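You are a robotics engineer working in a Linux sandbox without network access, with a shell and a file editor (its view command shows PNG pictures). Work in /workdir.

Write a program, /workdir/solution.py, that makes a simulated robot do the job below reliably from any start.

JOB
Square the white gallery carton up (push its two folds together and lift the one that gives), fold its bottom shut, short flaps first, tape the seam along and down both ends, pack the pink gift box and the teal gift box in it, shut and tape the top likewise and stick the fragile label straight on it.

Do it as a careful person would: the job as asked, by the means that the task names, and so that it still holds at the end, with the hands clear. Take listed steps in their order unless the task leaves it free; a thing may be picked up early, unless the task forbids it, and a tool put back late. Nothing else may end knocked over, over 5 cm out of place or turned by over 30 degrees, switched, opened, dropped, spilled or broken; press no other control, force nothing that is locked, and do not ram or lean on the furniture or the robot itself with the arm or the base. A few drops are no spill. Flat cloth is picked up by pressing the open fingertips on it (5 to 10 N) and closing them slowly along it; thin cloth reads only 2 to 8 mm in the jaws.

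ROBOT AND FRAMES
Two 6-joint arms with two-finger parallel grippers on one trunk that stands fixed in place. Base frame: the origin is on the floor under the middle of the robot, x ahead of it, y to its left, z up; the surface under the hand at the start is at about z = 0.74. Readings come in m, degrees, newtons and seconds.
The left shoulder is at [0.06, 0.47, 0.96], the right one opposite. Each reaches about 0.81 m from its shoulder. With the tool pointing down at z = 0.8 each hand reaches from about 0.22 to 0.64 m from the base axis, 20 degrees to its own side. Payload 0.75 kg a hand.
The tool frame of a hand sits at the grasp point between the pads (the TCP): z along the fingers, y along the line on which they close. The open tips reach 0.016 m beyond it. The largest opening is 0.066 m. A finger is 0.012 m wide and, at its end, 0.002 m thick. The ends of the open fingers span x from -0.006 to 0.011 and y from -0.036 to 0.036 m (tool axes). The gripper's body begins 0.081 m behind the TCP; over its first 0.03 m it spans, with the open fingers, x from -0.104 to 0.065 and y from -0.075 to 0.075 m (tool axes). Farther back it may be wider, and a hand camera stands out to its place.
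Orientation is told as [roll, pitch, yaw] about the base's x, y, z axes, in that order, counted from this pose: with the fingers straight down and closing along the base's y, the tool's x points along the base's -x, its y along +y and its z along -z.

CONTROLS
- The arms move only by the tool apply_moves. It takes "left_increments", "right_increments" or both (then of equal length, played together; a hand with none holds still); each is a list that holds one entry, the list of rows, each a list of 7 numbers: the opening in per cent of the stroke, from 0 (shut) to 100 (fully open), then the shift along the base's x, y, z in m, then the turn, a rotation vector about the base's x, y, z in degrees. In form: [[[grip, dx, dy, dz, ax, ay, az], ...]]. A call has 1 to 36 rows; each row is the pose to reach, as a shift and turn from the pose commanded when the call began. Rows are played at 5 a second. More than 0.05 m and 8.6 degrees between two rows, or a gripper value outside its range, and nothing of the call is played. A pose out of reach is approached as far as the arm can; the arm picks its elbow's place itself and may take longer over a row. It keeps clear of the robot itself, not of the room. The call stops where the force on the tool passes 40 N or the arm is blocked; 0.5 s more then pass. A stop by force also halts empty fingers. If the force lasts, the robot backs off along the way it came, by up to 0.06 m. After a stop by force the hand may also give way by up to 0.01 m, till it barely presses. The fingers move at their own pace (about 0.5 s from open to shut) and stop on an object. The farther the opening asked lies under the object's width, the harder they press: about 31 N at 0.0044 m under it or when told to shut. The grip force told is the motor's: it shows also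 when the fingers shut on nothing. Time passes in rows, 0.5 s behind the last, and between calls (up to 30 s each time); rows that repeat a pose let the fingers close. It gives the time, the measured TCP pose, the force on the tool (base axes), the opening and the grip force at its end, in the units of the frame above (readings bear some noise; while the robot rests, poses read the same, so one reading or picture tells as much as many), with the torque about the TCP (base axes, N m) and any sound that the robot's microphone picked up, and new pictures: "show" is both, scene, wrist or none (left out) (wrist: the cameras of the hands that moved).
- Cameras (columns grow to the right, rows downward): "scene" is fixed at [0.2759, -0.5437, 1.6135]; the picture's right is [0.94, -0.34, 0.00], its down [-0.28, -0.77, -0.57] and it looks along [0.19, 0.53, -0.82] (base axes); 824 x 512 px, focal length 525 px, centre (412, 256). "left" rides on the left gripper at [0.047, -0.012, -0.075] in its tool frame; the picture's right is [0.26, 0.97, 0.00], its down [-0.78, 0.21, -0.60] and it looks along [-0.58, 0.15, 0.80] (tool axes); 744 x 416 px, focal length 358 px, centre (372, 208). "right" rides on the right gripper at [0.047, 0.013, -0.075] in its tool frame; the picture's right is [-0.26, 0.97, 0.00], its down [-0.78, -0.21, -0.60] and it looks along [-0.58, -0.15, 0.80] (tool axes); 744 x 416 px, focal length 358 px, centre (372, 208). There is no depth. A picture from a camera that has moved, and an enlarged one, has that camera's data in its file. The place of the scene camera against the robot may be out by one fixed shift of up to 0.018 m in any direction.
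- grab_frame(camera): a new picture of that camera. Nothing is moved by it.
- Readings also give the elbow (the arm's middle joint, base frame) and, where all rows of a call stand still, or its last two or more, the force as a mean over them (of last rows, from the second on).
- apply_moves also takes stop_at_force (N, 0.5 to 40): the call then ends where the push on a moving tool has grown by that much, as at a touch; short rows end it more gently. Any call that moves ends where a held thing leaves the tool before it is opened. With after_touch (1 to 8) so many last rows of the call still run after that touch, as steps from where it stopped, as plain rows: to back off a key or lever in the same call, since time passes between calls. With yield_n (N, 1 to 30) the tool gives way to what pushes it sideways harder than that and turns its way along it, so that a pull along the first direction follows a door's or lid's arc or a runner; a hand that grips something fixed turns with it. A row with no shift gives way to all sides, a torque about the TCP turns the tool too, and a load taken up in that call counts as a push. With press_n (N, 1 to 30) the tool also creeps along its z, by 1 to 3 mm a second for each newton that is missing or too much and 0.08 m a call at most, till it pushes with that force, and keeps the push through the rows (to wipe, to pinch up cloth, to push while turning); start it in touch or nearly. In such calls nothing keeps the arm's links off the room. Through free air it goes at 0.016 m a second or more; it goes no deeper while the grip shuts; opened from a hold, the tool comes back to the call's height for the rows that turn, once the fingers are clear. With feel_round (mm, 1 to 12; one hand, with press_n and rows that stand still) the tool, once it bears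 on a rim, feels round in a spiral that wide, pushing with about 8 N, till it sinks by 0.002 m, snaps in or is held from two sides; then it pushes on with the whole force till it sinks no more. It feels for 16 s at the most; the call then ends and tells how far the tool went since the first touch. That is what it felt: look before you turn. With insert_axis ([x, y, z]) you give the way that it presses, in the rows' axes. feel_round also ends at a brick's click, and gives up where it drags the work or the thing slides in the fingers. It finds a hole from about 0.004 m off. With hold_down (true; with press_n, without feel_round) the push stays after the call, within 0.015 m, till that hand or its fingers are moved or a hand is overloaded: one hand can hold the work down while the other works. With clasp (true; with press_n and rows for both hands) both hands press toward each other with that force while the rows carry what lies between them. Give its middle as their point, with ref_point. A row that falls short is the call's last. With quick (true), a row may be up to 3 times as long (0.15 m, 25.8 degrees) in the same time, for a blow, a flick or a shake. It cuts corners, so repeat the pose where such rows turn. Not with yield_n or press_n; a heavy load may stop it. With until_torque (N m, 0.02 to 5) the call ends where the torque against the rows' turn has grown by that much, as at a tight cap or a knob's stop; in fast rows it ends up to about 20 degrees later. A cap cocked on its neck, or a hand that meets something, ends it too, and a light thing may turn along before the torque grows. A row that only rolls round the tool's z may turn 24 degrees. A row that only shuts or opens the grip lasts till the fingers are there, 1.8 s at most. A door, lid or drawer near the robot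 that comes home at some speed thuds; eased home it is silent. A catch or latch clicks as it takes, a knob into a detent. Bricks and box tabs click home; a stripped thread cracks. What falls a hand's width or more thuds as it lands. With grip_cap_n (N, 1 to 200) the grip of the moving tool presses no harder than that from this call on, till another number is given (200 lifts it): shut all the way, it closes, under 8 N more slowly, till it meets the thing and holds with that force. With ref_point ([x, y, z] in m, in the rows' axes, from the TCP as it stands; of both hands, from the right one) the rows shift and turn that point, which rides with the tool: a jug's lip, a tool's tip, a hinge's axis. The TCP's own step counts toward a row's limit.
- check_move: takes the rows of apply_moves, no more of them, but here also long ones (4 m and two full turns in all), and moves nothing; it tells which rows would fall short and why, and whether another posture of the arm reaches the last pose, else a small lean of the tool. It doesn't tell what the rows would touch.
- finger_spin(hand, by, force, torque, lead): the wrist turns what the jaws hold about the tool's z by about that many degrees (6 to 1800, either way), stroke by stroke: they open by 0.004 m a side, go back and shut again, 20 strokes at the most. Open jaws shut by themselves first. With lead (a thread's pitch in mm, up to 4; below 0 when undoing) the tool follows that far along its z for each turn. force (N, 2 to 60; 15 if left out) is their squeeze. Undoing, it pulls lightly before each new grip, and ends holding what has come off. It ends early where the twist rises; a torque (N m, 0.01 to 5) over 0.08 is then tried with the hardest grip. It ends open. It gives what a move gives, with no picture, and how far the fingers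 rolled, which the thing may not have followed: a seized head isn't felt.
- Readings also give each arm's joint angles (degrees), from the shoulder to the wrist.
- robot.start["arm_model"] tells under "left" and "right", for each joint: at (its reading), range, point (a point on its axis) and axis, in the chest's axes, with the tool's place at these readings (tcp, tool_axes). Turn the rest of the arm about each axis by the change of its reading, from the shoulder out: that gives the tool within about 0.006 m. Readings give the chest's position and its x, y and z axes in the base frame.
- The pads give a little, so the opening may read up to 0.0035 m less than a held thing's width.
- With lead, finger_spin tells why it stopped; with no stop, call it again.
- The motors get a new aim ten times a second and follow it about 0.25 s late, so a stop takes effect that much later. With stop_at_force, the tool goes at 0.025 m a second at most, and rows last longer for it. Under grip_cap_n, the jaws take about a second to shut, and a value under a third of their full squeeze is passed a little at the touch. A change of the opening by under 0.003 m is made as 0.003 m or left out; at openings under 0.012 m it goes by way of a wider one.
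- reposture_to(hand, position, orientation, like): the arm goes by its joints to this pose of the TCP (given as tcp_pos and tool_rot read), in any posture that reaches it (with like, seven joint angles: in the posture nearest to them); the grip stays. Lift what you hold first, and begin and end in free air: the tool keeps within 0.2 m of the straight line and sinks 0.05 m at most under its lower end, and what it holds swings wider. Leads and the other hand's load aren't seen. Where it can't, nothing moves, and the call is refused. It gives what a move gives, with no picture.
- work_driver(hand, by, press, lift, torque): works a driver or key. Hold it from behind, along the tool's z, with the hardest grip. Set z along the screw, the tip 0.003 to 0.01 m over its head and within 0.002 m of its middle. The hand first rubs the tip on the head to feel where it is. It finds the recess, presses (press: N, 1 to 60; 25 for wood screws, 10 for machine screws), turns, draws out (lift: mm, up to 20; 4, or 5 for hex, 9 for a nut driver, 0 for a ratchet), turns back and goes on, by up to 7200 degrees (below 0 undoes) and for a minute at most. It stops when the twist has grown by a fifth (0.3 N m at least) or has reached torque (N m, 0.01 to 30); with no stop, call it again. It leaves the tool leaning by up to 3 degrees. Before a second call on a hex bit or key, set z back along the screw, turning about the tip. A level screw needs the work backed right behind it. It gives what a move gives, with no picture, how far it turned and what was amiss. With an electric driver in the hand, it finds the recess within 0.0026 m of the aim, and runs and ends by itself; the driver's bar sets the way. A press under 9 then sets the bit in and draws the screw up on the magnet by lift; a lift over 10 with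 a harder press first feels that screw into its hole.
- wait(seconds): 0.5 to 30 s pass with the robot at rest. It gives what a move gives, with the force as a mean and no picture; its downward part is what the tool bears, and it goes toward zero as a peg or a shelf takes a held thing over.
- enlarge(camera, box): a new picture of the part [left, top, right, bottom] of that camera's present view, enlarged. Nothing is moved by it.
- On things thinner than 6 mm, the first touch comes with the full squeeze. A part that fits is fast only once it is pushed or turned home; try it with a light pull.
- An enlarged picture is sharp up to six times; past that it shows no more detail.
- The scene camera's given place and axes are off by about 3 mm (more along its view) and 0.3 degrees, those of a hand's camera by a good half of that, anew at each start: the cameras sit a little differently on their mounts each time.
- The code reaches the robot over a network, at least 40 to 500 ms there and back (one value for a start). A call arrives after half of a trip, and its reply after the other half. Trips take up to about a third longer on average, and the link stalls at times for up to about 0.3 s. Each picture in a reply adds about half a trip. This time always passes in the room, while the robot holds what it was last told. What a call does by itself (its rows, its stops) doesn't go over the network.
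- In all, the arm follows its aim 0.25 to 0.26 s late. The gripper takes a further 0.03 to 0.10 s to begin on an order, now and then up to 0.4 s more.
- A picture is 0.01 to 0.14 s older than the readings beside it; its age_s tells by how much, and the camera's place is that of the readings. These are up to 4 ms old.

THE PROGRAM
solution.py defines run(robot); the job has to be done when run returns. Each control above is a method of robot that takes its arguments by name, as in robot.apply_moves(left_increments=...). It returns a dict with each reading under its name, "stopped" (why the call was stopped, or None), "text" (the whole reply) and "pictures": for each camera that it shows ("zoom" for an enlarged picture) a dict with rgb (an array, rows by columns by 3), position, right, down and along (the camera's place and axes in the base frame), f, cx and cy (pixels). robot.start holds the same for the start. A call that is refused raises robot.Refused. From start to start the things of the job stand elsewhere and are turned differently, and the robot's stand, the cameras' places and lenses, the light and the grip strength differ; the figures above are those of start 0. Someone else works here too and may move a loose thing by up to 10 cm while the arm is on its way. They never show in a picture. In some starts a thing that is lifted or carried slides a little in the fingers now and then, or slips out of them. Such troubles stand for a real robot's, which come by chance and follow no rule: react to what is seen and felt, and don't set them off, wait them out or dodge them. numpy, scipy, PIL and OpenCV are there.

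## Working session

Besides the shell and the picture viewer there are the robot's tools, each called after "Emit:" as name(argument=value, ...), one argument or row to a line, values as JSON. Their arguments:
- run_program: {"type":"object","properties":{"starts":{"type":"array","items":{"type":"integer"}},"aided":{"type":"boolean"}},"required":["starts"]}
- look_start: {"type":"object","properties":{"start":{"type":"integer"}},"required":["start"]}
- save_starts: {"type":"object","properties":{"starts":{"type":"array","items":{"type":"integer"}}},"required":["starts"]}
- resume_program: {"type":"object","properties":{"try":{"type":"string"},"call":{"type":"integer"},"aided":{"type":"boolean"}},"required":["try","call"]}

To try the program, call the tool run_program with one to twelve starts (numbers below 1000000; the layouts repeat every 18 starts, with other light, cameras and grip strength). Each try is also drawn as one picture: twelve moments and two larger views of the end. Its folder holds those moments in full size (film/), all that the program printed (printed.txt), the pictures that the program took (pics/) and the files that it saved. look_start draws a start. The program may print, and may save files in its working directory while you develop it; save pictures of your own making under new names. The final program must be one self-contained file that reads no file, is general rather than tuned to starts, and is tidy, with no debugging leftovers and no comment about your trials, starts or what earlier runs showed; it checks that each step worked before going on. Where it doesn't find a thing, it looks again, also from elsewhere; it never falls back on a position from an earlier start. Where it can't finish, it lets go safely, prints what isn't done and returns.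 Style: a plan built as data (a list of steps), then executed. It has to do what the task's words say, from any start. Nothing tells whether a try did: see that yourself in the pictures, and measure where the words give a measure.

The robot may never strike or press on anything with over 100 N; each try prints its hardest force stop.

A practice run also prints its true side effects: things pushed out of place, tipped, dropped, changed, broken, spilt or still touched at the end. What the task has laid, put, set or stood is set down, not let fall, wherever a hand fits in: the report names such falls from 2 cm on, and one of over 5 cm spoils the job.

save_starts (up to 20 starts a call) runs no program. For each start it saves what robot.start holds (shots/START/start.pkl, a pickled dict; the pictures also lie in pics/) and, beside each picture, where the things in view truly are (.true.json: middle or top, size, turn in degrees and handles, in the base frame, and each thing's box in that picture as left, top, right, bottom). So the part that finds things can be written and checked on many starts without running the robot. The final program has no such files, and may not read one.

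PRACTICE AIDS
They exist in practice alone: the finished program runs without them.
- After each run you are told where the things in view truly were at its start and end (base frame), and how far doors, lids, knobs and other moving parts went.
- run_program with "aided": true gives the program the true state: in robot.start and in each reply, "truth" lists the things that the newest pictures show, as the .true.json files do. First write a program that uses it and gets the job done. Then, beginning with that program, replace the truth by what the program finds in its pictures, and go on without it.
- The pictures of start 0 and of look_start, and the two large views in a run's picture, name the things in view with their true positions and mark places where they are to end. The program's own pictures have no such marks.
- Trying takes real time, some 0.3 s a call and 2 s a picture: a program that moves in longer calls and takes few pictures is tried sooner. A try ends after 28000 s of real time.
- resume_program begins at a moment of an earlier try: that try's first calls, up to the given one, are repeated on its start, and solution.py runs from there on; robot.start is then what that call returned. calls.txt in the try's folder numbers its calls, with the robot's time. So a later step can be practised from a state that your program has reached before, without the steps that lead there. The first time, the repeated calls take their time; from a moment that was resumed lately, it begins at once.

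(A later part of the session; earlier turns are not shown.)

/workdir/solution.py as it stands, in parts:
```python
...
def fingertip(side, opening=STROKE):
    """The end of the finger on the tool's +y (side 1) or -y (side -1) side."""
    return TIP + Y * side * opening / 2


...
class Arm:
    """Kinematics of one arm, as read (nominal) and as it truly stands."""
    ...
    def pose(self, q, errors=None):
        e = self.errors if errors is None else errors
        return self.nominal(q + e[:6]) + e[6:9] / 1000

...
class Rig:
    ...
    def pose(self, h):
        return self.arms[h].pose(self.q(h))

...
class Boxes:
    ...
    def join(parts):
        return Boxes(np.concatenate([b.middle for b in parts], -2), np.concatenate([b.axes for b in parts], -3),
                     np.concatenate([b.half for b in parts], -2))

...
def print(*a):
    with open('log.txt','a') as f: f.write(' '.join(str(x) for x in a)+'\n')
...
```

```bash
cd /workdir && head -60 runs/144_start130/log.txt | cut -c1-220 | tail -32; grep -n "^11[0-9] \|^12[0-9] " runs/144_start130/ft.txt | head -30; head -3 runs/144_start130/ft.txt
```

```text
== 2 square the carton up @156 t295.9
  see 158 carton 1v b1.00 s0.07 T[ 445 -138  772] psi75 up0.00 sk-66 [0,0,1,-1] [0,0,0,0] | d[-2 -1  0] r[0 0 0] sk-0 [0,0,-1,1] [0,0,0,0]
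   159 l holding_the_flap [0, 48, 0, -0.02]
   160 r pushing_the_wall []
  see 164 carton 3v b0.96 s0.05 T[ 445 -138  772] psi75 up0.00 sk-66 [0,0,1,-1] [0,0,0,0] | d[-2 -1 -1] r[0 0 0] sk-0 [0,1,-1,1] [0,0,0,0]
== 2 square the carton up @174 t335.2
  see 176 carton 1v b0.99 s0.05 T[472 -57 814] psi79 up0.00 sk-1 [0,0,1,-1] [0,0,0,0] | d[-2 -2  0] r[0 0 0] sk-0 [0,1,-1,1] [0,0,0,0]
== 3 stand the carton with its bottom up @176 t336.6
  see 177 carton 1v b0.99 s0.05 T[472 -57 814] psi79 up0.00 sk-1 [0,0,1,-1] [0,0,0,0] | d[-2 -2  0] r[0 0 0] sk-0 [0,1,-1,1] [0,0,0,0]
   179 r carrying_the_carton [270, -1, 15, 180]
  see 182 carton 2v b0.97 s0.05 T[472 -57 814] psi79 up0.00 sk-1 [0,0,1,-1] [0,0,0,0] | d[-2 -2  0] r[0 0 0] sk-0 [0,0,-1,0] [0,0,0,0]
== 3 stand the carton with its bottom up @193 t369.8
  see 195 carton 1v b1.00 s0.10 T[ 407 -151  861] psi134 up1.00 sk-2 [1,0,0,0] [0,-1,0,1] | d[-2 -1  0] r[0 0 0] sk1 [1,-2,0,1] [0,1,0,-1]
== 4 fold the short flaps of the bottom @195 t371.2
  see 196 carton 1v b1.00 s0.10 T[ 407 -151  861] psi134 up1.00 sk-2 [1,0,0,0] [0,-1,0,1] | d[-2 -1  0] r[0 0 0] sk1 [1,-2,0,1] [0,1,1,-1]
   197 r bending_a_flap [180, -1, 0]
  see 200 carton 2v b0.95 s0.20 T[ 407 -151  861] psi134 up1.00 sk-2 [1,0,0,0] [0,-1,0,1] | d[-3 -2  0] r[0 0 0] sk0 [1,1,0,0] [0,1,0,-1]
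== 4 fold the short flaps of the bottom @209 t392.7
  see 211 carton 1v b1.00 s0.10 T[ 406 -147  861] psi135 up1.00 sk-3 [1,0,22,0] [0,-1,0,1] | d[-2 -2  0] r[0 0 0] sk1 [1,-2,0,2] [0,1,0,-1]
   212 r folding_a_short_flap ['right', 90]
   213 l folding_a_short_flap ['left', 90]
  see 217 carton 3v b0.98 s0.06 T[ 406 -147  861] psi135 up1.00 sk-3 [1,0,22,0] [0,-1,0,1] | d[-1 -4  0] r[0 0 0] sk-0 [-1,0,-1,0] [0,1,0,-1]
  STOP 225 stopped in row 32 (left hand): the held thing left the tool; the commanded pose is now the measured one
== 4 fold the short flaps of the bottom @232 t446.7
  see 234 carton 1v b0.96 s0.09 T[ 404 -152  861] psi133 up1.00 sk-3 [100,0,100,-1] [0,0,0,0] | d[-1 -1  0] r[0 0 0] sk0 [-7,-2,-3,2] [0,0,0,0]
  see 238 carton 2v b0.98 s0.05 T[ 404 -152  861] psi133 up1.00 sk-3 [100,0,100,-1] [0,0,0,0] | d[-1 -1  0] r[0 0 0] sk-0 [0,-1,1,2] [0,-1,0,0]
  fold 238 T[ 404 -152  861] psi133 up1.00 sk-3 [100,0,100,-1] [0,0,0,0] | d[-1 -1  1] r[0 0 0] sk-0 [0,0,1,1] [0,-1,0,0]
== 5 fold the long flaps of the bottom @238 t453.8
  see 239 carton 1v b0.99 s0.09 T[ 404 -152  861] psi133 up1.00 sk-3 [100,0,100,-1] [0,0,0,0] | d[-1  0  0] r[0 0 0] sk0 [7,-2,-2,2] [0,-1,0,0]
  fold 239 T[ 404 -152  861] psi133 up1.00 sk-3 [100,0,100,-1] [0,0,0,0] | d[-1 -1  0] r[0 0 0] sk0 [16,-1,-3,2] [0,-1,0,0]
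   241 r folding_a_long_flap ['right', (90, 20)]
   243 l folding_a_long_flap ['left', (-90, 55)]
72:110 0 0 0 75.62 52.39 77.81 -57.22 41.92 13.95 -4.5 12.8 9.5 -0.03 -0.06 -0.11
73:111 1 0 0 12.99 21.73 148.55 110.89 40.67 -76.95 -4.2 -2.4 5.2 0.17 -0.03 0.07
74:112 1 0 0 12.99 21.98 148.58 111.16 40.67 -77.46 -3.9 0.3 5.5 -0.08 0.06 0.06
75:113 1 0 0 12.83 22.33 148.48 111.29 40.88 -77.82 -5.1 -3.0 12.4 -0.52 0.29 0.01
76:114 1 0 0 12.72 22.42 148.48 111.3 41.03 -77.97 -6.1 -4.7 16.8 -0.59 0.31 0.05
77:115 0 0 0 75.2 52.08 77.09 -56.18 42.21 12.14 -0.6 1.4 -5.7 -0.13 0.06 -0.13
78:115 1 0 0 13.31 21.73 148.26 112.03 40.86 -77.06 -1.3 -2.7 -6.6 0.06 0.02 0.08
79:116 0 0 0 74.17 52.91 74.99 -55.63 42.24 10.32 -5.5 12.0 4.7 0.17 -0.14 0.11
80:117 0 0 0 74.2 53.21 75.24 -55.99 41.92 11.05 1.6 2.4 8.9 -0.07 -0.08 -0.01
81:118 1 0 1 14.8 22.38 147.57 112.86 39.91 -74.92 -1.4 -2.2 4.9 -0.61 0.25 -0.11
82:119 1 0 0 5.24 -2.79 151.11 78.26 42.54 -41.48 3.0 2.7 -6.7 -0.18 -0.11 -0.2
83:121 1 0 0 10.06 -14.64 125.34 0.42 70.4 -0.48 1.6 -0.6 -6.6 0.13 -0.21 -0.02
84:122 0 0 0 77.58 38.64 80.15 -50.42 49.1 4.46 3.7 -13.1 -5.0 -0.22 -0.02 -0.27
85:124 0 0 0 10.22 -15.1 125.24 -0.11 69.76 -0.04 9.4 -2.0 -1.1 -0.01 -0.34 -0.01
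86:125 1 0 0 -29.76 -14.68 124.81 -0.11 70.57 -0.13 4.3 -2.6 -2.7 -0.2 -0.18 -0.02
87:127 1 0 0 10.95 11.91 150.06 99.95 39.62 -64.65 3.8 -1.2 4.2 0.19 -0.02 0.12
88:128 0 0 0 75.45 47.9 77.21 -52.9 44.18 7.78 -4.1 12.3 3.6 0.2 0.01 0.31
89:129 0 0 0 75.75 48.29 77.03 -53.48 44.12 7.88 -3.1 11.1 3.9 -0.22 0.17 -0.19
90:129 1 0 0 11.51 11.03 150.01 99.11 38.93 -63.02 -1.6 -1.1 -8.8 0.26 0.01 0.03
2 1 0 0 -29.68 -14.68 124.74 -0.11 70.14 -0.05 8.7 -4.6 2.0 0.1 0.27 0.0
6 0 0 0 65.62 42.18 56.3 0.19 81.26 35.79 -6.2 15.1 -0.9 0.36 0.08 -0.07
9 0 0 0 72.35 47.75 51.79 71.05 11.83 20.37 -4.0 7.1 5.1 0.14 0.03 -0.34
```

```bash
cd /workdir && grep -n -B14 -A14 "STOP 127" runs/144_start137/log.txt | cut -c1-420; grep "^11[5-9] \|^12[0-9] " runs/144_start137/ft.txt | head -30; cat dev/dev3.py | head -120
```

```text
7-  search 75 pink g T[307 181 757] yaw-75.0 tilt0 d[ 5 -2  0] dyaw-0.1
8-  search 76 teal g T[414 178 757] yaw-98.0 tilt0 d[ 5 -2  0] dyaw-1.4
9-  search 77 feeder T[548 209 815] yaw-85.0 tilt0 d[ 2 -3  0] dyaw-0.8
10-== 1 find the other things @78 t217.2
11-== 2 square the carton up @78 t217.2
12-  see 80 carton 1v b1.00 s0.10 T[ 420 -140  746] psi90 up0.00 sk-88 [0,0,0,0] [0,0,0,0] | d[ 2 -1 -1] r[ 0  0 -1] sk-0 [0,0,0,0] [0,0,0,0]
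13-   82 l sliding_the_carton ['left', -45, 25]
14-   86 r sliding_the_carton ['right', 70, 40]
15-  see 90 carton 3v b0.99 s0.05 T[ 420 -140  746] psi90 up0.00 sk-88 [0,0,0,0] [0,0,0,0] | d[ 2 -1  0] r[ 0  0 -1] sk0 [0,0,0,0] [0,0,0,0]
16-== 2 square the carton up @102 t257.7
17-  see 104 carton 1v b1.00 s0.10 T[ 439 -141  746] psi77 up0.00 sk-88 [0,0,0,0] [0,0,0,0] | d[ 1 -2  0] r[0 0 0] sk-0 [0,0,0,0] [0,0,0,0]
18-   105 r lifting_the_fold []
19-   106 l pinning_the_ledge [90, -0.005]
20-  see 110 carton 3v b0.99 s0.04 T[ 439 -141  746] psi77 up0.00 sk-88 [0,0,0,0] [0,0,0,0] | d[ 2 -2 -1] r[0 0 0] sk-0 [0,0,0,0] [0,0,0,0]
21:  STOP 127 stopped in row 6 (right hand): the force on the tool passed its limit at 45 N (the readings are from after the
22-square the carton up: the move was stopped: stopped in row 6 (right hand): the force on the tool passed its limit at 45 N (the readings are from after the stop); the commanded pose is now the measured one
23-   at 127 ['lift_fold:1750', 'go:1543', 'move:516', 'play:489']
24-== 2 square the carton up @133 t305.7
25-  see 135 carton 1v b1.00 s0.10 T[ 443 -143  746] psi76 up0.00 sk-88 [0,0,0,0] [0,0,0,0] | d[ 1 -2  0] r[0 0 0] sk-0 [0,0,0,0] [0,0,0,0]
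26-   136 r lifting_the_fold []
27-   137 l pinning_the_ledge [90, -0.02]
28-  see 141 carton 3v b0.99 s0.04 T[ 442 -143  746] psi76 up-0.00 sk-88 [0,0,0,0] [0,0,0,0] | d[ 2 -2  0] r[0 0 0] sk-0 [0,0,0,-1] [0,0,0,0]
29-== 2 square the carton up @163 t361.3
30-  see 165 carton 1v b1.00 s0.10 T[ 449 -140  773] psi76 up0.00 sk-65 [0,0,1,-1] [0,0,0,0] | d[ 1 -2  0] r[0 0 0] sk-0 [0,0,-1,0] [0,0,0,0]
31-   166 l holding_the_flap [0, 48, 0, -0.02]
32-   167 r pushing_the_wall []
33-  see 171 carton 3v b0.93 s0.08 T[ 449 -140  773] psi76 up0.00 sk-65 [0,0,1,-1] [0,0,0,0] | d[ 2 -1  0] r[ 0  0 -1] sk-0 [0,1,-1,0] [0,0,0,0]
34-== 2 square the carton up @183 t405.2
35-  see 185 carton 1v b0.99 s0.06 T[474 -65 814] psi80 up0.00 sk-1 [0,0,1,-1] [0,0,0,0] | d[ 2 -3  0] r[0 0 0] sk-0 [0,1,-1,0] [0,0,0,0]
115 0 0 0 74.04 50.49 78.87 -56.53 45.39 12.96 -2.7 6.5 4.8 0.14 -0.04 0.19
115 1 0 0 12.84 20.64 148.27 106.6 40.0 -77.69 -5.1 -0.2 3.2 0.11 0.01 -0.06
116 0 0 0 74.07 50.89 78.77 -56.2 46.1 12.92 -0.1 3.2 3.0 -0.14 -0.03 -0.22
116 1 0 0 12.43 20.7 148.0 105.45 40.52 -77.26 -7.1 0.4 4.9 -0.27 -0.01 -0.09
117 0 0 0 74.11 50.64 79.16 -56.25 45.75 13.05 4.0 -15.1 -8.1 0.17 -0.11 0.17
117 1 0 0 12.78 20.77 148.15 106.32 40.67 -77.82 3.7 0.1 4.2 -0.29 0.04 0.02
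118 0 0 0 74.24 51.22 79.45 -56.83 45.66 13.67 -6.4 19.5 15.6 -0.15 0.07 -0.16
119 1 0 0 12.81 21.73 148.12 106.8 40.81 -78.39 -3.0 -2.4 5.5 0.0 -0.01 0.06
120 1 0 0 12.75 22.09 148.0 106.96 40.79 -78.7 -5.1 -2.5 6.5 -0.08 0.02 0.05
121 1 0 0 12.83 22.53 147.97 107.68 40.77 -79.44 -4.0 -1.7 6.1 -0.19 0.02 -0.04
122 1 0 0 12.82 22.6 147.89 107.56 40.79 -79.43 -5.8 -3.3 9.8 -0.49 0.2 -0.06
123 1 0 0 12.64 22.8 147.92 107.78 41.07 -79.79 -8.6 -9.3 21.1 -0.9 0.47 0.08
124 0 0 0 73.83 51.09 78.11 -55.83 45.93 11.76 -0.8 1.0 -7.9 -0.15 0.03 -0.19
124 1 0 0 13.72 22.21 147.61 108.99 40.89 -79.87 0.8 0.4 -7.7 -0.28 0.03 0.02
125 0 0 0 72.64 52.0 76.61 -55.75 45.44 10.68 -5.2 12.0 5.5 0.18 -0.14 0.16
126 0 0 0 72.63 52.09 76.83 -56.04 45.12 11.05 1.5 -3.8 9.7 0.21 -0.12 0.27
127 1 0 1 15.05 22.76 147.26 110.43 40.11 -78.45 -1.0 -2.5 4.2 -0.52 0.12 -0.14
128 1 0 0 6.15 -2.27 150.36 76.46 42.8 -45.09 2.6 2.1 -6.7 -0.2 -0.12 -0.18
import os, glob, pickle, builtins, time
def print(*a):
    with open('log.txt','a') as f: f.write(' '.join(str(x) for x in a)+'\n')
np.set_printoptions(suppress=True,linewidth=200)
class _P(pickle.Pickler):
    def reducer_override(s,o):
        if isinstance(o,type) and globals().get(o.__name__) is o and o.__module__ not in('builtins',) and not o.__module__.startswith(('numpy','scipy')): return eval,(f'__import__("builtins")._G["{o.__name__}"]',)
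        return NotImplemented
builtins._G=globals()
def _thing(s,d):
    s.__dict__.update(d)
    if 'parts' not in d and not isinstance(s,Carton):
        if isinstance(s,Gun): s.parts=[Gun.bright,Gun.dull]
        elif d['colour'] in('pink','teal'): s.__class__=Gift; s.parts=[GIFT_LID,GIFT_BASE]
        else: s.parts=[d['coloured'] or d['shape']]
Thing.__setstate__=_thing
def _get(s): d={k:v for k,v in s.__dict__.items() if k!='tints'}; d['rgb']=cv2.imencode('.jpg',s.rgb,[cv2.IMWRITE_JPEG_QUALITY,97,cv2.IMWRITE_JPEG_SAMPLING_FACTOR,cv2.IMWRITE_JPEG_SAMPLING_FACTOR_444])[1]; return d
def _set(s,d): s.__dict__.update(d); s.rgb=cv2.imdecode(d['rgb'],1)
View.__getstate__=_get; View.__setstate__=_set
def dump(o,path):
    os.makedirs(os.path.dirname(path),exist_ok=True)
    with open(path,'wb') as f: _P(f).dump(o)
def mm(v): return (np.asarray(v)*1000).round().astype(int)
NAMES={90:'front',0:'left',180:'right',270:'back'}
def true_carton(T,like=None):
    "the carton from the truth, named like the one given"
    n=max((t['n'] for k,t in T.items() if k.startswith('carton') and 'leaflet' not in k))
    wall=max((T[k] for k in ('carton left wall','carton right wall','carton back wall') if k in T),key=lambda t:t['n'])
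    th=wall['now'] if 'back' not in wall['name'] else 180-wall['now']
    C=Carton(Frame(Z*0),th-90,{(s,e):T.get(f'carton {NAMES[s]} {w} flap',{'now':0})['now'] for s in SIDES for e,w in((1,'bottom'),(-1,'top'))},90)
    A,B=[],[]
    for s in SIDES:
        t=T.get(f'carton {NAMES[s]} wall' if s!=90 else 'carton')
        if t and t['n']==n: A.append(C.wall(s).p); B.append(t['centre'])
        if t and t['n']==n and s!=90: A.append(C.wall(s).p+Z*0.1); B.append(np.array(t['centre'])+0.1*np.array(t['axis']))
        for e,w in((1,'bottom'),(-1,'top')):
            t=T.get(f'carton {NAMES[s]} {w} flap')
            if t and t['n']==n: A+=[C.flap(s,e).p,C.flap(s,e)(0,0,0.035)]; B+=[t['pivot'],t['centre']]
    A,B=np.array(A),np.array(B); R=Rotation.align_vectors(B-B.mean(0),A-A.mean(0))[0].as_matrix()
    C=C.at(Frame(B.mean(0)-R@A.mean(0),R)); C.res=np.abs(C.frame(A)-B).max()
    if like is not None:
        if C.frame.R[:,2]@like.frame.R[:,2]<0: C=C.from_other_end()
        C=C.facing(like.frame.R[:,0])
    return C
def tell(C): return f"{mm(C.frame.p)} psi{heading(C.frame.R[:,0]):.0f} up{C.frame.R[2,2]:.2f} sk{C.skew:.0f} {[round(C.flaps[s,1]) for s in SIDES]} {[round(C.flaps[s,-1]) for s in SIDES]}".replace(', ',',')
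def differ(C,T): return f"d{mm(C.frame.p-T.frame.p)} r{rotvec(C.frame.R@T.frame.R.T).round().astype(int)} sk{C.skew-T.skew:.0f} {[round(C.flaps[s,1]-T.flaps[s,1]) for s in SIDES]} {[round(C.flaps[s,-1]-T.flaps[s,-1]) for s in SIDES]}".replace(', ',',')
TRUE={'gun':'red tape gun','feeder':'fragile label','label':'fragile label'}
def compare(name,thing,T):
    try:
        if name=='carton': t=true_carton(T,thing); return 'T'+tell(t)+' | '+differ(thing,t)
        t=T[TRUE.get(name,name)]; c=thing.frame(0,0,GIFT[2]/2 if name in GIFTS else 0)
        return f"T{mm(t['centre'])} yaw{t.get('yaw')} tilt{t.get('tilt')} d{mm(c-t['centre'])} dyaw{wrap(heading(thing.frame.R[:,0])-t.get('yaw',0),90):.1f}"
    except Exception as e: return 'no truth '+tell(thing) if name=='carton' else 'no truth '+str(mm(thing.frame.p))
_Base=globals().get('Job',Eyes)
class Dev(_Base):
    def __init__(s,robot):
        super().__init__(robot); s.n=0; s.truth={}; s.t0=time.time(); s.dry=type(robot).__name__=='R'
        if not s.dry and robot.start['time']>1:
            best=(9e9,)
            for f in sorted(glob.glob('/workdir/runs/*/st/index.txt'))[::-1]:
                for l in open(f):
                    x=np.array(l.split(),float); best=min(best,(round(np.abs(x[1:]-s.key()).sum(),4),-int(f.split('/')[3][:3]),f[:-9]+f'{int(x[0])}.pkl'))
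            print('resumed',best); d=pickle.load(open(best[2],'rb')); [d.pop(k,0) for k in('dry','t0')]; s.__dict__.update(d); s.adrift=d.get('adrift',set())
        s.note(robot.start)
    def note(s,r):
        for t in r.get('truth') or []: s.truth[t['name'].replace('white gallery ','')]={**t,'n':s.n}
    def save(s):
        if s.dry: return
        d={k:v for k,v in s.__dict__.items() if k not in('robot','views','move','play')}; d['reading']={k:v for k,v in s.reading.items() if k!='pictures'}; dump(d,f'st/{s.n}.pkl')
        open('st/index.txt','a').write(' '.join(map(str,[s.n,*s.key()]))+'\n')
    def key(s): return np.r_[s.reading['time']/100,s.reading['left_tcp_pos'],s.reading['right_tcp_pos']]
    def call(s,name,**k):
        r=super().call(name,**k); s.n+=1; s.note(r)
        extra=[l for l in r.get('text','').split('\n') if l and not l.startswith(('time','left_','right_','chest','left joints','right joints','stopped in','stops so far'))]
        if extra and name not in('grab_frame','enlarge'): print('  TEXT',s.n,str(extra)[:150])
        if name=='apply_moves' and not s.dry:
            for h in HANDS:
                if h+'_increments' in k: open('ft.txt','a').write(' '.join(map(str,[s.n,int(h=='right'),int(s.loads[h] is not None),int(bool(r.get('stopped'))),*s.q(h).round(2),*s.force(h),*s.reading[h+'_wrist_torque']]))+'\n')
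        if r.get('stopped'): print('  STOP',s.n,r['stopped'][:110])
        return r
    def picture(s,camera,name=None,points=None):
        v=super().picture(camera,name,points)
        if not s.dry: dump(dict(view=v,name=name,camera=camera,truth=s.truth,things=s.things,pose={h:s.pose(h) for h in HANDS}),f'v/{s.n:04}.pkl')
        return v
    def match(s,thing,views):
        f=super().match(thing,views); s.lastfit=f'{len(views)}v b{f.borne:.2f} s{f.slack[:3].max():.2f}'
        if not f.sure(): print('   unsure',s.n,s.lastfit)
        return f
    def adopt(s,name,views):
        if name=='carton' and globals().get('CHEAT'):
            t=s.match(s.things[name],views).thing; T=true_carton(s.truth,t); T=T.at(T.frame+s.gauge)
            bad=not t.frame.near(T.frame,0.004,2.5) or abs(t.skew-T.skew)>3 or max(abs(t.flaps[x,1]-T.flaps[x,1]) for x in SIDES)>6
            print(f'  see {s.n}',s.lastfit,'CHEAT' if bad else '','T'+tell(T),'|',differ(t,T)); s.things[name]=T if bad else t; return True
        r=super().adopt(name,views); print(f'  see {s.n} {name[:6]}',s.lastfit,compare(name,s.things[name],s.truth)); return r
    def least_fold(s,sides,*hands):
        r=super().least_fold(sides,*hands); print(f'  fold {s.n}',compare('carton',s.things['carton'],s.truth)); return r
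    def see_gun(s):
        r=super().see_gun(); G=s.held['right'].grip; f=s.pose('right')@G.inverse(); t=s.truth.get('red tape gun')
        print(f'  gun {s.n}',mm(G.p),rotvec(G.R@GUN_SUNK.R.T).round(1),t and mm(f.p-t['centre']),'' if r else 'UNSEEN'); return r
    def see_held(s,h,*a):
        n,_,G=s.held[h]; r=super().see_held(h,*a); H=s.held[h].grip
        if n!='gun': print(f'  held {s.n}',mm(H.p-G.p),rotvec(H.R@G.R.T).round(1),compare(n,s.held[h].thing.at(s.pose(h)@H.inverse()),s.truth),'' if r else 'UNSEEN')
        return r
    def repose(s,h,q):
        r=super().repose(h,q)
        if not r: print('  repose refused',s.n,h,q.round())
        return r
    def roll(s,*frames):
        for f in frames:
            super().roll(f)
            if globals().get('GUN') and not s.dry: s.picture('scene','trace',s.things['carton'].edges()[0]+Z*0.05); gun_state(s,s.things['carton'].level())
    def tape_shown(s,v,pieces):
        r=super().tape_shown(v,pieces); print('tape',v.arm.name if v.arm else 'scene',''.join('#' if x else '.' for x in r)); return r
    def wall_felt(s,*a): r=super().wall_felt(*a); print('  gun felt',mm(r),round((s.width('right')-a[1])*1000,1)); return r
    def tape_near_wall(s,p): s.save(); print(f"== near wall @{s.n} t{s.reading['time']:.1f}"); super().tape_near_wall(p)
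    def find_things(s):
        c=s.things['carton']
        try: s.gauge=(c.frame.p-true_carton(s.truth).frame.p)*vec(1,1,0); print('gauge',mm(s.gauge))
        except Exception: pass
        super().find_things()
```

```bash
cd /workdir && sed -n 1750p solution.py; cat > dev/q1.py <<'E'
import glob,re,numpy as np
exec(open('/workdir/dev/lib.py').read()) if False else None
src='\n'.join(open(f).read() for f in sorted(glob.glob('/workdir/src/[a-d]_*.py')))
exec(src)
arms=[Arm('left'),Arm('right')]
for d in sorted(glob.glob('/workdir/runs/1[34]*')):
    try: L=open(d+'/log.txt').read(); F=np.loadtxt(d+'/ft.txt')
    except Exception: continue
    for m in re.finditer(r'(\d+) l pinning_the_ledge',L):
        n=int(m.group(1)); R=F[(F[:,0]>n+3)&(F[:,0]<n+26)&(F[:,1]==1)]
        out=[]
        for r in R:
            p=arms[1].pose(r[4:10])(fingertip(-1))
            if p[2]<0.765: out.append(f"{int(r[0])}{'!' if r[3] else ''}:y{p[1]*1000:.0f},z{p[2]*1000-740:.1f},f{r[11]:.0f},{r[12]:.0f}")
        print(d[-12:],f'e{R[0,6]:.0f}',' '.join(out[-5:]))
E
python3 dev/q1.py 2>&1 | tail -50
```

```text
        self.go('right', under(0.13, right + 0.001), 0.003)
144_start128 e150 110:y-339,z-6.4,f-2,5 111:y-340,z-7.2,f1,5 112:y-340,z-8.3,f-1,6 113:y-335,z-7.2,f-2,5 119:y-319,z-7.7,f-2,5
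144_start129 e143 110:y-255,z3.7,f-1,2 111:y-255,z2.9,f-0,6 112:y-255,z2.4,f-2,6 113:y-255,z2.1,f-3,13 114:y-250,z6.0,f-2,-9
144_start130 e150 112:y-296,z2.6,f0,6 113:y-296,z1.5,f-3,12 114:y-297,z1.4,f-5,17 115:y-293,z5.2,f-3,-7 118!:y-289,z1.7,f-2,5
144_start130 e150 143:y-298,z1.7,f-1,6 144:y-298,z1.4,f-4,13 145:y-298,z1.2,f-8,19 146:y-294,z3.3,f-2,-8 150:y-284,z1.6,f-19,20
144_start131 e152 108:y-318,z-4.7,f0,5 109:y-319,z-5.3,f-1,8 110:y-319,z-5.6,f-5,18 111:y-315,z-1.2,f-1,-7 114:y-302,z-4.6,f-6,6
144_start132 e139 107:y-251,z-0.9,f-4,13 108:y-251,z-1.1,f-4,12 109:y-251,z-1.2,f-8,20 110:y-246,z2.3,f0,-7 114:y-234,z-0.2,f-5,4
144_start133 e140 104:y-260,z-1.0,f-3,4 105:y-259,z-1.1,f-4,11 106:y-260,z-1.3,f-7,16 107:y-257,z1.2,f-2,-6 111:y-241,z-0.0,f-5,5
144_start134 e142 106:y-249,z2.1,f-3,10 107:y-249,z1.9,f-5,14 108:y-250,z1.8,f-7,18 109:y-245,z6.0,f-1,-6 113:y-232,z2.3,f-4,4
144_start135 e149 156:y-332,z-0.8,f-1,8 157:y-332,z-0.9,f-1,12 158:y-332,z-1.1,f-5,19 159:y-328,z1.6,f-1,-9 163:y-319,z-1.0,f-20,21
144_start136 e143 109:y-298,z2.2,f-1,6 110:y-299,z1.8,f-2,11 111:y-299,z1.6,f-3,17 112:y-296,z3.7,f-1,-8 115:y-282,z2.2,f-8,5
144_start137 e149 121:y-296,z0.0,f-2,6 122:y-296,z-0.2,f-3,10 123:y-296,z-0.5,f-9,21 124:y-291,z3.0,f0,-8 127!:y-287,z-0.2,f-2,4
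144_start137 e150 151:y-296,z1.0,f-0,6 152:y-297,z-0.4,f-3,13 153:y-297,z-0.5,f-4,17 154:y-292,z2.7,f-1,-9 157:y-281,z0.1,f-9,8
```

```bash
cd /workdir && cat src/o_pack.py; grep -n -B12 -A6 "TEXT 452" runs/144_start133/log.txt | cut -c1-260; grep "^44[6-9] \|^45[0-5] " runs/144_start133/ft.txt; grep "^52[89] \|^53[0-9] " runs/144_start137/ft.txt
```

```text
# --------------------------------------------------------- packing and label

GENTLE_GRIP = 12
GIFT_PLAY = 0.005, 0.001, 0.005, 1, 5, 1    # how far a gift box may shift and turn in the fingers
FLOOR = -0.045    # the inside of the shut bottom, in the carton's frame
RELAY_PLACES = [Frame(vec(x, y, TABLE_TOP), rz(-55))    # both hands reach these
                for x, y in ((0.41, -0.05), (0.38, -0.05), (0.35, -0.07))]


def gift_grip(turn, pitch, along, depth):
    return placed(rz(turn) @ vec(along, 0, GIFT[2] - depth), aimed(turn, pitch), TIP)


class Packing(Taping):
    """Puts the gift boxes crosswise on the carton's floor, and the label on its top."""

    def __init__(self, robot):
        super().__init__(robot)
        self.contents = {}    # the gift boxes, in the carton's frame
        self.label_state = 'waiting'    # then 'laid', then 'pressed'
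        self.label_hold = None          # the hand's yaw and roll against the label

    def in_carton(self, name):
        x, y, _ = self.things['carton'].frame.local(self.things[name].middle())
        return abs(x) < LENGTH / 2 and abs(y) < WIDTH / 2

    def is_packed(self, name):
        """A box that has fallen into the carton may show no more than a sliver of its lid."""
        carton = self.see('carton')
        if not self.in_carton(name):
            self.see(name)
            return False
        floor = carton.frame(grid((-0.09, 0.09), (-0.06, 0.06), 0.003) + Z * (FLOOR + GIFT[2]))
        view = self.look('right', name, floor.mean(0), 0.3, Z, 15)
        self.rest('right')
        share = view.likeness(self.things[name].colour, view.project(floor)[None]).mean()
        if share > 0.08:
            self.adopt(name, [view])
        else:
            try:
                self.see(name)
            except Trouble:
                if share < 0.005:
                    raise
        if self.in_carton(name):
            box = self.things.pop(name)
            self.contents[name] = box.at(carton.frame.inverse() @ box.frame)
        return name in self.contents

    def pack(self, name):
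        """Puts a gift box in; where it cannot be taken for that, it is first brought to a better place."""
        near = 'left' if self.things[name].frame.p[1] > -0.12 else 'right'
        if self.things[name].is_upright():
            moves = [(self.put_in, 'right'), (self.relay, near)]
        else:
            moves = itertools.product((self.tilt, self.swivel), (near, other(near)))
        for move, h in moves:
            try:
                return move(h, name)
            except NoPosture:
                if self.held:
                    raise
                self.withdraw(h)
        self.inspect(name)
        self.drag(near, name)

    def drag(self, h, name):
        """Presses a fingertip on a gift box and draws it toward where both hands reach, clear of its neighbours."""
        def drawing_a_box(yaw, pitch, way):
            middle = self.things[name].middle()
            frame = touching(middle + Z * (middle[2] - TABLE_TOP), aimed(yaw, pitch))
            return [frame + Z * 0.06, frame, frame + rz(way) @ X * 0.05]

        def options():
            frame, middle = self.things[name].frame, self.things[name].middle()
            ways = [way for way in heading(RELAY_PLACES[1].p - middle) + vec(0, 30, -30, 60, -60, 90, -90, 135, -135)
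                    if self.room(name, [frame + rz(way) @ X * shift for shift in (0.025, 0.05)]) > 0.004
                    and middle[0] + 0.05 * cosd(way) > 0.31]
            return [(-yaw * self.arms[h].side, pitch, way)
                    for way in ways[:2] for pitch in (30, 45, 60) for yaw in (45, 20, 70)]

        _, start, end = drawing_a_box(*self.close_in(name, Way(h, drawing_a_box, options, 0.0))[0])
        self.go(h, start + Z * 0.004, 0.008)
        self.press(h, start, -Z * 6)
        force = 2 * unit(end.p - start.p) - Z * 6
        self.go(h, [self.pressing(h, frame, force) for frame in (start, end)], 0.005, hold=1)
        self.lift_off(h)
        self.things[name] = self.things[name].at(self.things[name].frame + (end.p - start.p))

    def take_gift(self, h, name, above, grip):
        width = np.abs(grip.R[:, 1] @ self.things[name].frame.R) @ GIFT
        self.go(h, above.toward(grip, 0.55))
        self.settle(h)
        self.go(h, grip, 0.01)
        self.things[name].tumbled = True
        self.take(h, name, (width - 0.006, width + 0.005), GENTLE_GRIP)

    def tilt(self, h, name):
        """Gives a fallen gift box a quarter turn: onto an end, or from there onto its base."""
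        if abs(self.things[name].frame.R[2, 0]) > 0.7:
            self.reorient(h, name, [Z], (60, 45), range(-150, 151, 30))
        else:
            self.reorient(h, name, [X, -X], (25, 45), range(-150, 151, 30))

    def swivel(self, h, name):
        """Turns a gift box that stands on an end till its lid faces the left arm, which can then tilt it."""
        frame = self.things[name].frame
        if abs(frame.R[2, 0]) < 0.7:
            raise NoPosture(f'the {name} does not stand on an end')
        yaws = [wrap(way - heading(frame.R[:, 2])) for way in (125, 150)]
        self.reorient(h, name, [frame.R[2].round()], (0, 25, -25), yaws)

    def reorient(self, h, name, ups, pitches, yaws):
        """Takes a gift box near an end, turns it till one of its own axes points up, and sets it down."""
        def way(up, yaw, spot):
            box = self.things[name]
            goal = box.at(box.frame.righted(box.frame.R @ up)).moved(0, 0, yaw)
            return [box.at(box.frame.toward(goal.frame + (spot - goal.middle()), t)).on_table().frame
                    for t in np.linspace(0, 1, 9)]

        def turning_a_box(up, yaw, spot, pitch, roll):
            top = self.things[name].frame.R[2].round()
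            side = Z if top[0] else up
            grip = placed(Z * GIFT[2] / 2 + X * 0.035 * (top + side)[0],
                          tool_axes(-top * cosd(pitch) - side * sind(pitch), roll * np.cross(top, side)), TIP)
            frames = [frame @ grip for frame in way(up, yaw, spot)]
            return [backed(frames[0], 0.07), frames[0], *[frame + Z * 0.03 for frame in frames],
                    frames[-1] + Z * 0.001, backed(frames[-1], 0.07)]

        def options():
            ways = itertools.product(ups, sorted(yaws, key=abs), [place.p for place in RELAY_PLACES[::2]])
            return [(*option, pitch, roll) for option in ways if self.room(name, way(*option)[3:]) > 0.008
                    for pitch in pitches for roll in (1, -1)]

        self.shift_gift(h, name, turning_a_box, options)

    def shift_gift(self, h, name, path, options):
        path = path(*self.close_in(name, Way(h, path, options, STROKE, skip=0))[0])
        self.take_gift(h, name, *path[:2])
        self.go(h, path[2:-2])
        self.go(h, path[-2], 0.008)
        self.release(h, STROKE)
        self.go(h, path[-1])

    def relay(self, h, name):
        """Moves a gift box to where the right hand can take it. One that lies near the label is first drawn back."""
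        def way(turn, place, back, steps):
            here, there = self.things[name].frame - X * back, place @ Frame(Z * 0, rz(-turn))
            return ([frame + Z * 0.012 for frame in (self.things[name].frame, here)]
                    + [here.toward(there, t) + Z * 0.045 for t in np.linspace(0, 1, steps)] + [there + Z * 0.001])

        def relaying_a_box(turn, place, back, pitch, along):
            grip = gift_grip(turn, pitch, along, 0.02)
            here, *rest = [frame @ grip for frame in (self.things[name].frame, *way(turn, place, back, 5))]
            return [here + Z * 0.06, here, *rest, rest[-1] + Z * 0.06]

        def options():
            ways = []
            for place, turn in itertools.product(RELAY_PLACES, (0, 180)):
                backs = [back for back in (0, 0.02, 0.04, 0.06)
                         if self.room(name, way(turn, place, back, 17)[2:]) > 0.009
                         and self.room(name, way(turn, place, back, 2)[1:2]) > -0.001]
                ways += [(turn, place, back) for back in backs[:1]]
            return [(*option, pitch, along) for option in ways
                    for along in (0, -0.02, 0.02, -0.035, 0.035, -0.048, 0.048) for pitch in (20, 10, 30, 40, 55)]

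        self.shift_gift(h, name, relaying_a_box, options)

    def put_in(self, h, name):
        """The first box goes toward the end whose flap stands straighter, the second one beside it.
        Where the first has fallen in and left no room, the second one is laid on it."""
        carton, floor = self.things['carton'], FLOOR
        x = -0.042 if carton.flaps[0, 1] > carton.flaps[180, 1] else 0.042
        for first in self.contents.values():
            ends = first.edges()[0][:, 0]
            x = min(ends.min() - GIFT[1] / 2 - 0.009, ends.max() + GIFT[1] / 2 + 0.009, key=abs)
            if abs(x) > 0.05:
                x, floor = np.clip(ends.mean(), -0.02, 0.02), FLOOR + GIFT[2]

        def inside(turn, x, height):
            return self.things['carton'].level() @ Frame(vec(x, 0, floor + height), ry(-310 * x) @ rz(-90 - turn))

        def way_in(turn, grip):
            places = (0, 0.19 + FLOOR - floor), (0, 0.05), (x, 0.045), (x, 0.008 + abs(x) / 7)
            return [inside(turn, *place) @ grip for place in places]

        def packing_a_box(turn):
            grip = gift_grip(turn, 23, 0.035, 0.013)
            here = self.things[name].frame @ grip
            return [here + Z * 0.06, here, here + Z * 0.2] + way_in(turn, grip)

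        (turn,), = self.close_in(name, Way(h, packing_a_box, [(0,), (180,)], STROKE, ('carton',)))
        path = packing_a_box(turn)
        self.take_gift(h, name, *path[:2])
        self.go(h, path[2:4])
        self.settle(h)
        self.see_held(h, GIFT_PLAY, ('scene', h), (0, -12, 12))
        self.adopt('carton', [self.picture('scene', 'carton', carton.edges()[0])])
        way = way_in(turn, self.held[h].grip)
        self.go(h, way[0])
        self.settle(h)
        self.go(h, way[1], 0.01)
        self.go(h, way[2:], 0.005, turn=2)
        self.release(h, 0.062, inside(turn, x, 0))
        self.go(h, way[2::-1], 0.01)

    def label_place(self):
        """On the front flap, along the seam."""
        carton = self.things['carton']
        return carton.level() @ Frame(vec(0, 0.028 * sind(carton.front), LID), rz(180))

    def is_labelled(self):
        carton = self.see('carton')
        self.things['carton'] = carton.bent(dict.fromkeys(carton.flaps, 90)).at(carton.level()).on_table()
        if 'left' in self.held or self.label_on_feeder() or self.label_state == 'waiting':
            self.things.pop('label', None)
            self.label_state = 'waiting'
            return False
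        place = self.label_place()
        self.things['label'] = Thing(place + Z * 0.0015, LABEL_SHAPE, 'red', LABEL_BAND)
        return self.see('label').frame.near(place, 0.03, 10)

    def label_on_feeder(self):
        """Tells whether the label is seen there, and notes how it lies."""
        self.glance('feeder')
        feeder = self.things['feeder']
        fit = self.match(Thing(feeder.frame, LABEL_SHAPE, 'red', LABEL_BAND, LABEL_WHITE), self.views)
        if not (fit.sure() and fit.thing.frame.near(feeder.frame, 0.04, 35)):
            return False
        if not fit.thing.frame.near(feeder.frame, 0.004, 3):
            self.things['feeder'] = feeder.with_label_at(fit.thing.frame)
        return True

    def lay_label(self):
        """Takes the label by the end that stands out of its feeder, lets the other end touch down and
        lowers it in an arc."""
        def pinch(yaw, pitch, roll):
            frame = self.things['feeder'].frame
            return placed(frame(depth - LABEL_END, 0, 0), frame.R @ aimed(yaw, pitch, roll), TIP)

        def peeled(frame, share=1.0):
            return frame + self.things['feeder'].frame.R @ vec(-0.04, 0, 0.05) * share

        def taking_the_label(*option):
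            return [backed(pinch(*option), 0.033), pinch(*option), peeled(pinch(*option))]

        def lay(yaw, roll, angle):
            place = self.label_place()
            point = X * LABEL_END + ry(angle) @ X * (depth - 2 * LABEL_END + 0.001)
            return placed(place(point), place.R @ ry(25) @ aimed(yaw, 90, roll), TIP)

        def laying_the_label(*option):
            low = lay(*option, 5)
            return [lay(*option, 39) + Z * 0.05, lay(*option, 39), low, low - self.label_place().R[:, 0] * 0.035]

        if self.label_state != 'waiting':
            raise Trouble('the label does not lie straight on the carton')
        depth = self.things['feeder'].pinch_depth()
        if 'left' not in self.held:
            holds = [(yaw, roll) for yaw in (0, -10, 10, -20, 20) for roll in (90, -90)]
            ways = self.choose('left', laying_the_label, holds, 0.008, ('carton',))
            options = [(yaw, pitch, roll) for pitch in (80, 72) for _, (yaw, roll), _ in ways]
            option, = self.close_in('feeder', Way('left', taking_the_label, options, 0.024))
            self.go('left', pinch(*option), 0.01)
            self.settle('left')
            self.go('left', 0.0, hold=3, options={'grip_cap_n': FULL_GRIP})
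            label = Thing(self.things['feeder'].frame, LABEL_SHAPE)
            self.hold('left', 'label', label, label.frame.inverse() @ self.aim('left'))
            self.label_hold = option[::2]
            self.go('left', peeled(pinch(*option), 0.22), 0.004)
            self.go('left', [peeled(pinch(*option)), peeled(pinch(*option)) + Z * 0.05], 0.008)
        hold = self.approach('left', laying_the_label, [self.label_hold], None, ('carton',))
        self.glance('carton', 'left')
        self.go('left', lay(*hold, 39) + Z * 0.012, 0.01)
        self.settle('left')
        self.go('left', [lay(*hold, angle) for angle in (39, 34, 28, 22, 16, 10)], 0.004)
        self.settle('left', tries=1)
        self.go('left', lay(*hold, 5), 0.004)
        self.label_state = 'laid'
        self.release('left', 0.008, self.label_place())
        self.go('left', [lay(*hold, 5) + self.label_place().R @ vec(-back, 0, up)
                         for back, up in ((0.012, 0), (0.035, 0.003), (0.045, 0.03))], 0.003)

    def label_is_fast(self):
        return self.label_state == 'pressed' and self.is_labelled()

    def dab_label(self):
        def dab(yaw, pitch, roll, x, height=0.0):
            place = self.label_place()
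            return touching(place(x, 0, height), place.R @ aimed(yaw, pitch, roll))

        def dabbing_the_label(*option):
            return [dab(*option, 0.04, 0.03), dab(*option, 0.04), dab(*option, -0.048)]

        def approach(h, yaws):
            options = [(yaw, pitch, roll) for pitch in (55, 45, 65, 35) for yaw in yaws for roll in (0, 180)]
            return h, self.approach(h, dabbing_the_label, options, 0.0, ('carton', 'label'))

        try:
            h, where = approach('left', (0, -15, 15, -30, 30))
        except NoPosture:
            h, where = approach('right', range(0, 360, 20))
        self.glance('carton', h)
        for x in (0.04, 0.01, -0.02, -0.048):
            self.go(h, [dab(*where, x, 0.018), dab(*where, x, 0.004),
                        self.pressing(h, dab(*where, x), -Z * 6), dab(*where, x, 0.018)], 0.004)
        self.label_state = 'pressed'
120-== 9 pack the teal gift box @412 t877.2
121-  see 413 carton 1v b1.00 s0.14 T[ 443 -273  792] psi115 up1.00 sk2 [13,0,0,1] [93,90,90,90] | d[-4  2  1] r[0 0 0] sk-0 [-1,0,1,0] [0,0,-3,-1]
122-  see 414 teal g 1v b1.00 s0.14 T[408 231 757] yaw-88.0 tilt0 d[-5 -2  0] dyaw-0.1
123-   415 l relaying_a_box [0, 0, 10, -0.02]
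124-  see 418 teal g 2v b1.00 s0.14 T[408 231 757] yaw-88.0 tilt0 d[-5  0  0] dyaw0.1
125-== 9 pack the teal gift box @431 t906.5
126-  see 432 carton 1v b1.00 s0.13 T[ 443 -273  792] psi115 up1.00 sk2 [13,0,0,1] [93,90,90,90] | d[-5  2  1] r[0 0 0] sk-0 [-1,0,1,0] [0,0,-3,-1]
127-  see 433 teal g 1v b1.00 s0.11 T[416 -50 757] yaw-55.0 tilt0 d[-5  1  0] dyaw-0.3
128-   434 r packing_a_box [180]
129-  see 437 teal g 2v b1.00 s0.18 T[416 -50 757] yaw-55.0 tilt0 d[-5  1  0] dyaw-0.6
130-  held 447 [ 2 -2  1] [ 1.5  0.5 -1.1] T[ 444 -274  958] yaw-154.0 tilt1 d[-3  2 -2] dyaw0.4 
131-  see 448 carton 1v b0.97 s0.14 T[ 443 -273  792] psi115 up1.00 sk2 [13,0,0,1] [93,90,90,90] | d[-4  2  1] r[0 0 0] sk-0 [-1,0,1,0] [0,0,-3,-1]
132:  TEXT 452 ["right hand out of reach, approached as far as the arm can: row 1 (row 1: the arm can't take that pose from this posture; short by 0.0 m and 3.0 degr
133-== 9 pack the teal gift box @455 t948.0
134-  see 456 carton 1v b1.00 s0.09 T[ 439 -258  792] psi113 up1.00 sk2 [16,0,0,1] [90,90,90,90] | d[-4  2  1] r[0 0 0] sk-0 [0,0,1,0] [3,0,-3,-1]
135-  see 460 teal g 1v b1.00 s0.14 T[ 436 -242  763] yaw-158.0 tilt5 d[-4  1 -6] dyaw0.6
136-== 10 stand the carton with its top up @460 t959.5
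137-  see 461 carton 1v b1.00 s0.13 T[ 439 -258  792] psi113 up1.00 sk2 [16,0,0,1] [90,90,90,90] | d[-4  2  1] r[0 0 0] sk-0 [-1,0,1,0] [3,0,-2,-1]
138-   463 r carrying_the_carton [90, 1, 0, 0]
449 1 1 0 28.55 6.37 100.48 -2.56 48.83 7.93 12.4 6.0 0.1 -0.09 0.29 -0.01
450 1 1 0 28.7 19.46 112.35 -5.79 24.3 11.94 3.0 2.3 4.9 -0.1 0.24 -0.04
451 1 1 0 27.28 22.65 113.45 16.55 17.72 -5.33 -2.1 -4.5 23.1 1.13 1.33 0.74
452 1 0 0 27.03 22.43 113.46 16.4 17.67 -4.34 -2.4 -2.1 3.0 0.4 0.12 0.04
453 1 0 0 28.33 4.55 103.37 -1.69 44.28 8.76 0.1 0.1 -7.4 0.09 -0.23 0.0
455 1 0 0 9.86 -15.28 124.49 0.32 70.19 -0.34 8.9 2.0 -0.2 0.03 -0.31 -0.01
531 1 1 0 28.65 7.1 100.78 -1.37 49.76 3.43 -9.3 -6.3 -5.6 0.18 -0.2 0.0
532 1 1 0 28.6 6.94 100.01 -1.49 49.59 3.81 3.1 1.2 -4.9 -0.04 0.17 -0.01
533 1 1 0 28.62 6.77 100.38 -1.6 49.18 3.81 12.2 6.1 0.3 -0.08 0.24 0.01
534 1 1 0 28.69 6.72 100.52 -1.58 49.8 3.87 10.5 5.0 -1.1 -0.08 0.07 -0.03
535 1 1 0 28.77 19.76 112.29 -3.04 24.92 5.77 1.9 1.1 3.6 -0.11 0.25 -0.04
536 1 1 0 27.66 23.08 112.87 17.03 18.8 -9.49 -4.8 -8.1 23.0 1.39 1.36 0.81
537 1 0 0 27.53 23.01 112.88 17.25 18.69 -9.19 1.2 0.6 1.3 -0.14 0.23 0.09
538 1 0 0 28.74 5.08 103.46 -1.31 44.85 5.16 0.6 0.4 -5.9 0.07 -0.25 0.02
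```

```bash
cd /workdir && cat src/p_job.py; cat dev/plan.py; ls runs/144_start133
```

```text
# ------------------------------------------------------------------ the job

FAULTS = Trouble, LookupError, ValueError    # after any of these, the hands are cleared and the step is taken up again


class Job(Packing):
    """Works through the steps, and clears up after those that go wrong."""

    def __init__(self, robot):
        super().__init__(robot)
        self.calibrated = False
        self.things['clutter'] = Thing(Frame(Z * TABLE_TOP), CLUTTER_SHAPE)

    def is_calibrated(self):
        return self.calibrated

    def get_bearings(self):
        self.overview = self.view('scene', self.robot.start['pictures']['scene'])
        self.find_flat_carton()
        self.calibrated = self.calibrate()

    def all_found(self):
        return 'clutter' not in self.things

    def find_things(self):
        wanted = {'gun': Gun(Frame(Z * 0)).on_table(),
                  **{name: Gift(Frame(Z * TABLE_TOP), name.split()[0]) for name in GIFTS},
                  'feeder': Feeder(Frame(Z * 0)).on_table()}
        for name, thing in wanted.items():
            if name not in self.things:
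                self.search(name, thing)
        del self.things['clutter']

    def recover(self, trouble=None):
        """Gets the hands clear and sets down what they hold, except the label while there is hope for it."""
        had_gun = 'gun' not in self.things and self.all_found()
        for h in HANDS:
            if h in self.held and isinstance(trouble, Slipped):
                self.release(h, self.opening[h])
            elif h in self.held and self.held[h].name == 'carton':
                self.go(h, self.aim(h) - Z * (self.carried(h).boxes().lowest() - TABLE_TOP), 0.008)
                self.release(h, 0.03)
        for h in ('right', 'left') * 2:
            with contextlib.suppress(Trouble):
                self.withdraw(h)
        for h, held in list(self.held.items()):
            if held.name == 'gun':
                self.lay_gun(held.thing.frame)
            elif held.name != 'label' or trouble is None:
                self.put_down(h, held.thing.frame)
            self.rest(h)
        if had_gun:
            self.things['gun'].tumbled = True
            self.see('gun')

    def achieve(self, step):
        """Checks, acts and checks again, till the step's aim is met or its attempts are used up."""
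        for attempt in range(step.attempts + 1):
            try:
                if step.check(self, *step.arguments):
                    return True
                if attempt < step.attempts:
                    step.act(self, *step.arguments)
                    for h in HANDS:
                        self.withdraw(h)
            except FAULTS as trouble:
                print(f'{step.what}: {trouble}')
                with contextlib.suppress(*FAULTS):
                    self.recover(trouble)
        return False


Step = namedtuple('Step', 'what check act arguments attempts', defaults=((), 4))


def shutting(end):
    return [Step(f'stand the carton with its {end} up', Job.stands, Job.stand, (end, FOLDING_PLACE), 6),
            Step(f'fold the short flaps of the {end}', Job.short_flaps_shut, Job.fold_short_flaps, (), 6),
            Step(f'fold the long flaps of the {end}', Job.long_flaps_folded, Job.fold_long_flaps, (), 6),
            Step(f'tape the {end}', Job.is_taped, Job.tape, (), 6)]


PLAN = [Step('find the carton and calibrate on it', Job.is_calibrated, Job.get_bearings),
        Step('find the other things', Job.all_found, Job.find_things),
        Step('square the carton up', Job.is_square, Job.square_up, (), 10),
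        *shutting('bottom'),
        Step('turn the carton over', Job.stands, Job.stand, ('top', FILLING_PLACE), 8),
        *[Step(f'pack the {name}', Job.is_packed, Job.pack, (name,), 12) for name in GIFTS],
        *shutting('top'),
        Step('put the gun back', Job.gun_is_home, Job.return_gun),
        Step('lay the label on', Job.is_labelled, Job.lay_label),
        Step('press the label down', Job.label_is_fast, Job.dab_label)]


def run(robot):
    job = Job(robot)
    for i, step in enumerate(PLAN):
        if not job.achieve(step):
            with contextlib.suppress(*FAULTS):
                job.recover()
            print('Not done: ' + '; '.join(later.what for later in PLAN[i:]))
            return
    print('The carton is packed, taped and labelled.')
def experiment(g):
    g.troubles=0
    for i,step in enumerate(PLAN):
        if i<getattr(g,'step',0): continue
        if i>=globals().get('UNTIL',99): break
        g.step=i
        def check(g,*a,step=step):
            g.save(); print(f"== {i} {step.what} @{g.n} t{g.reading['time']:.1f}"); return getattr(g,step.check.__name__)(*a)
        if not g.achieve(step._replace(check=check,act=getattr(Dev,step.act.__name__))): print('FAILED'); return
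        g.step=i+1
    print('finished',g.reading['time'])
calls.txt
film
film.png
ft.txt
log.txt
pics
printed.txt
solution.py
st
v
```

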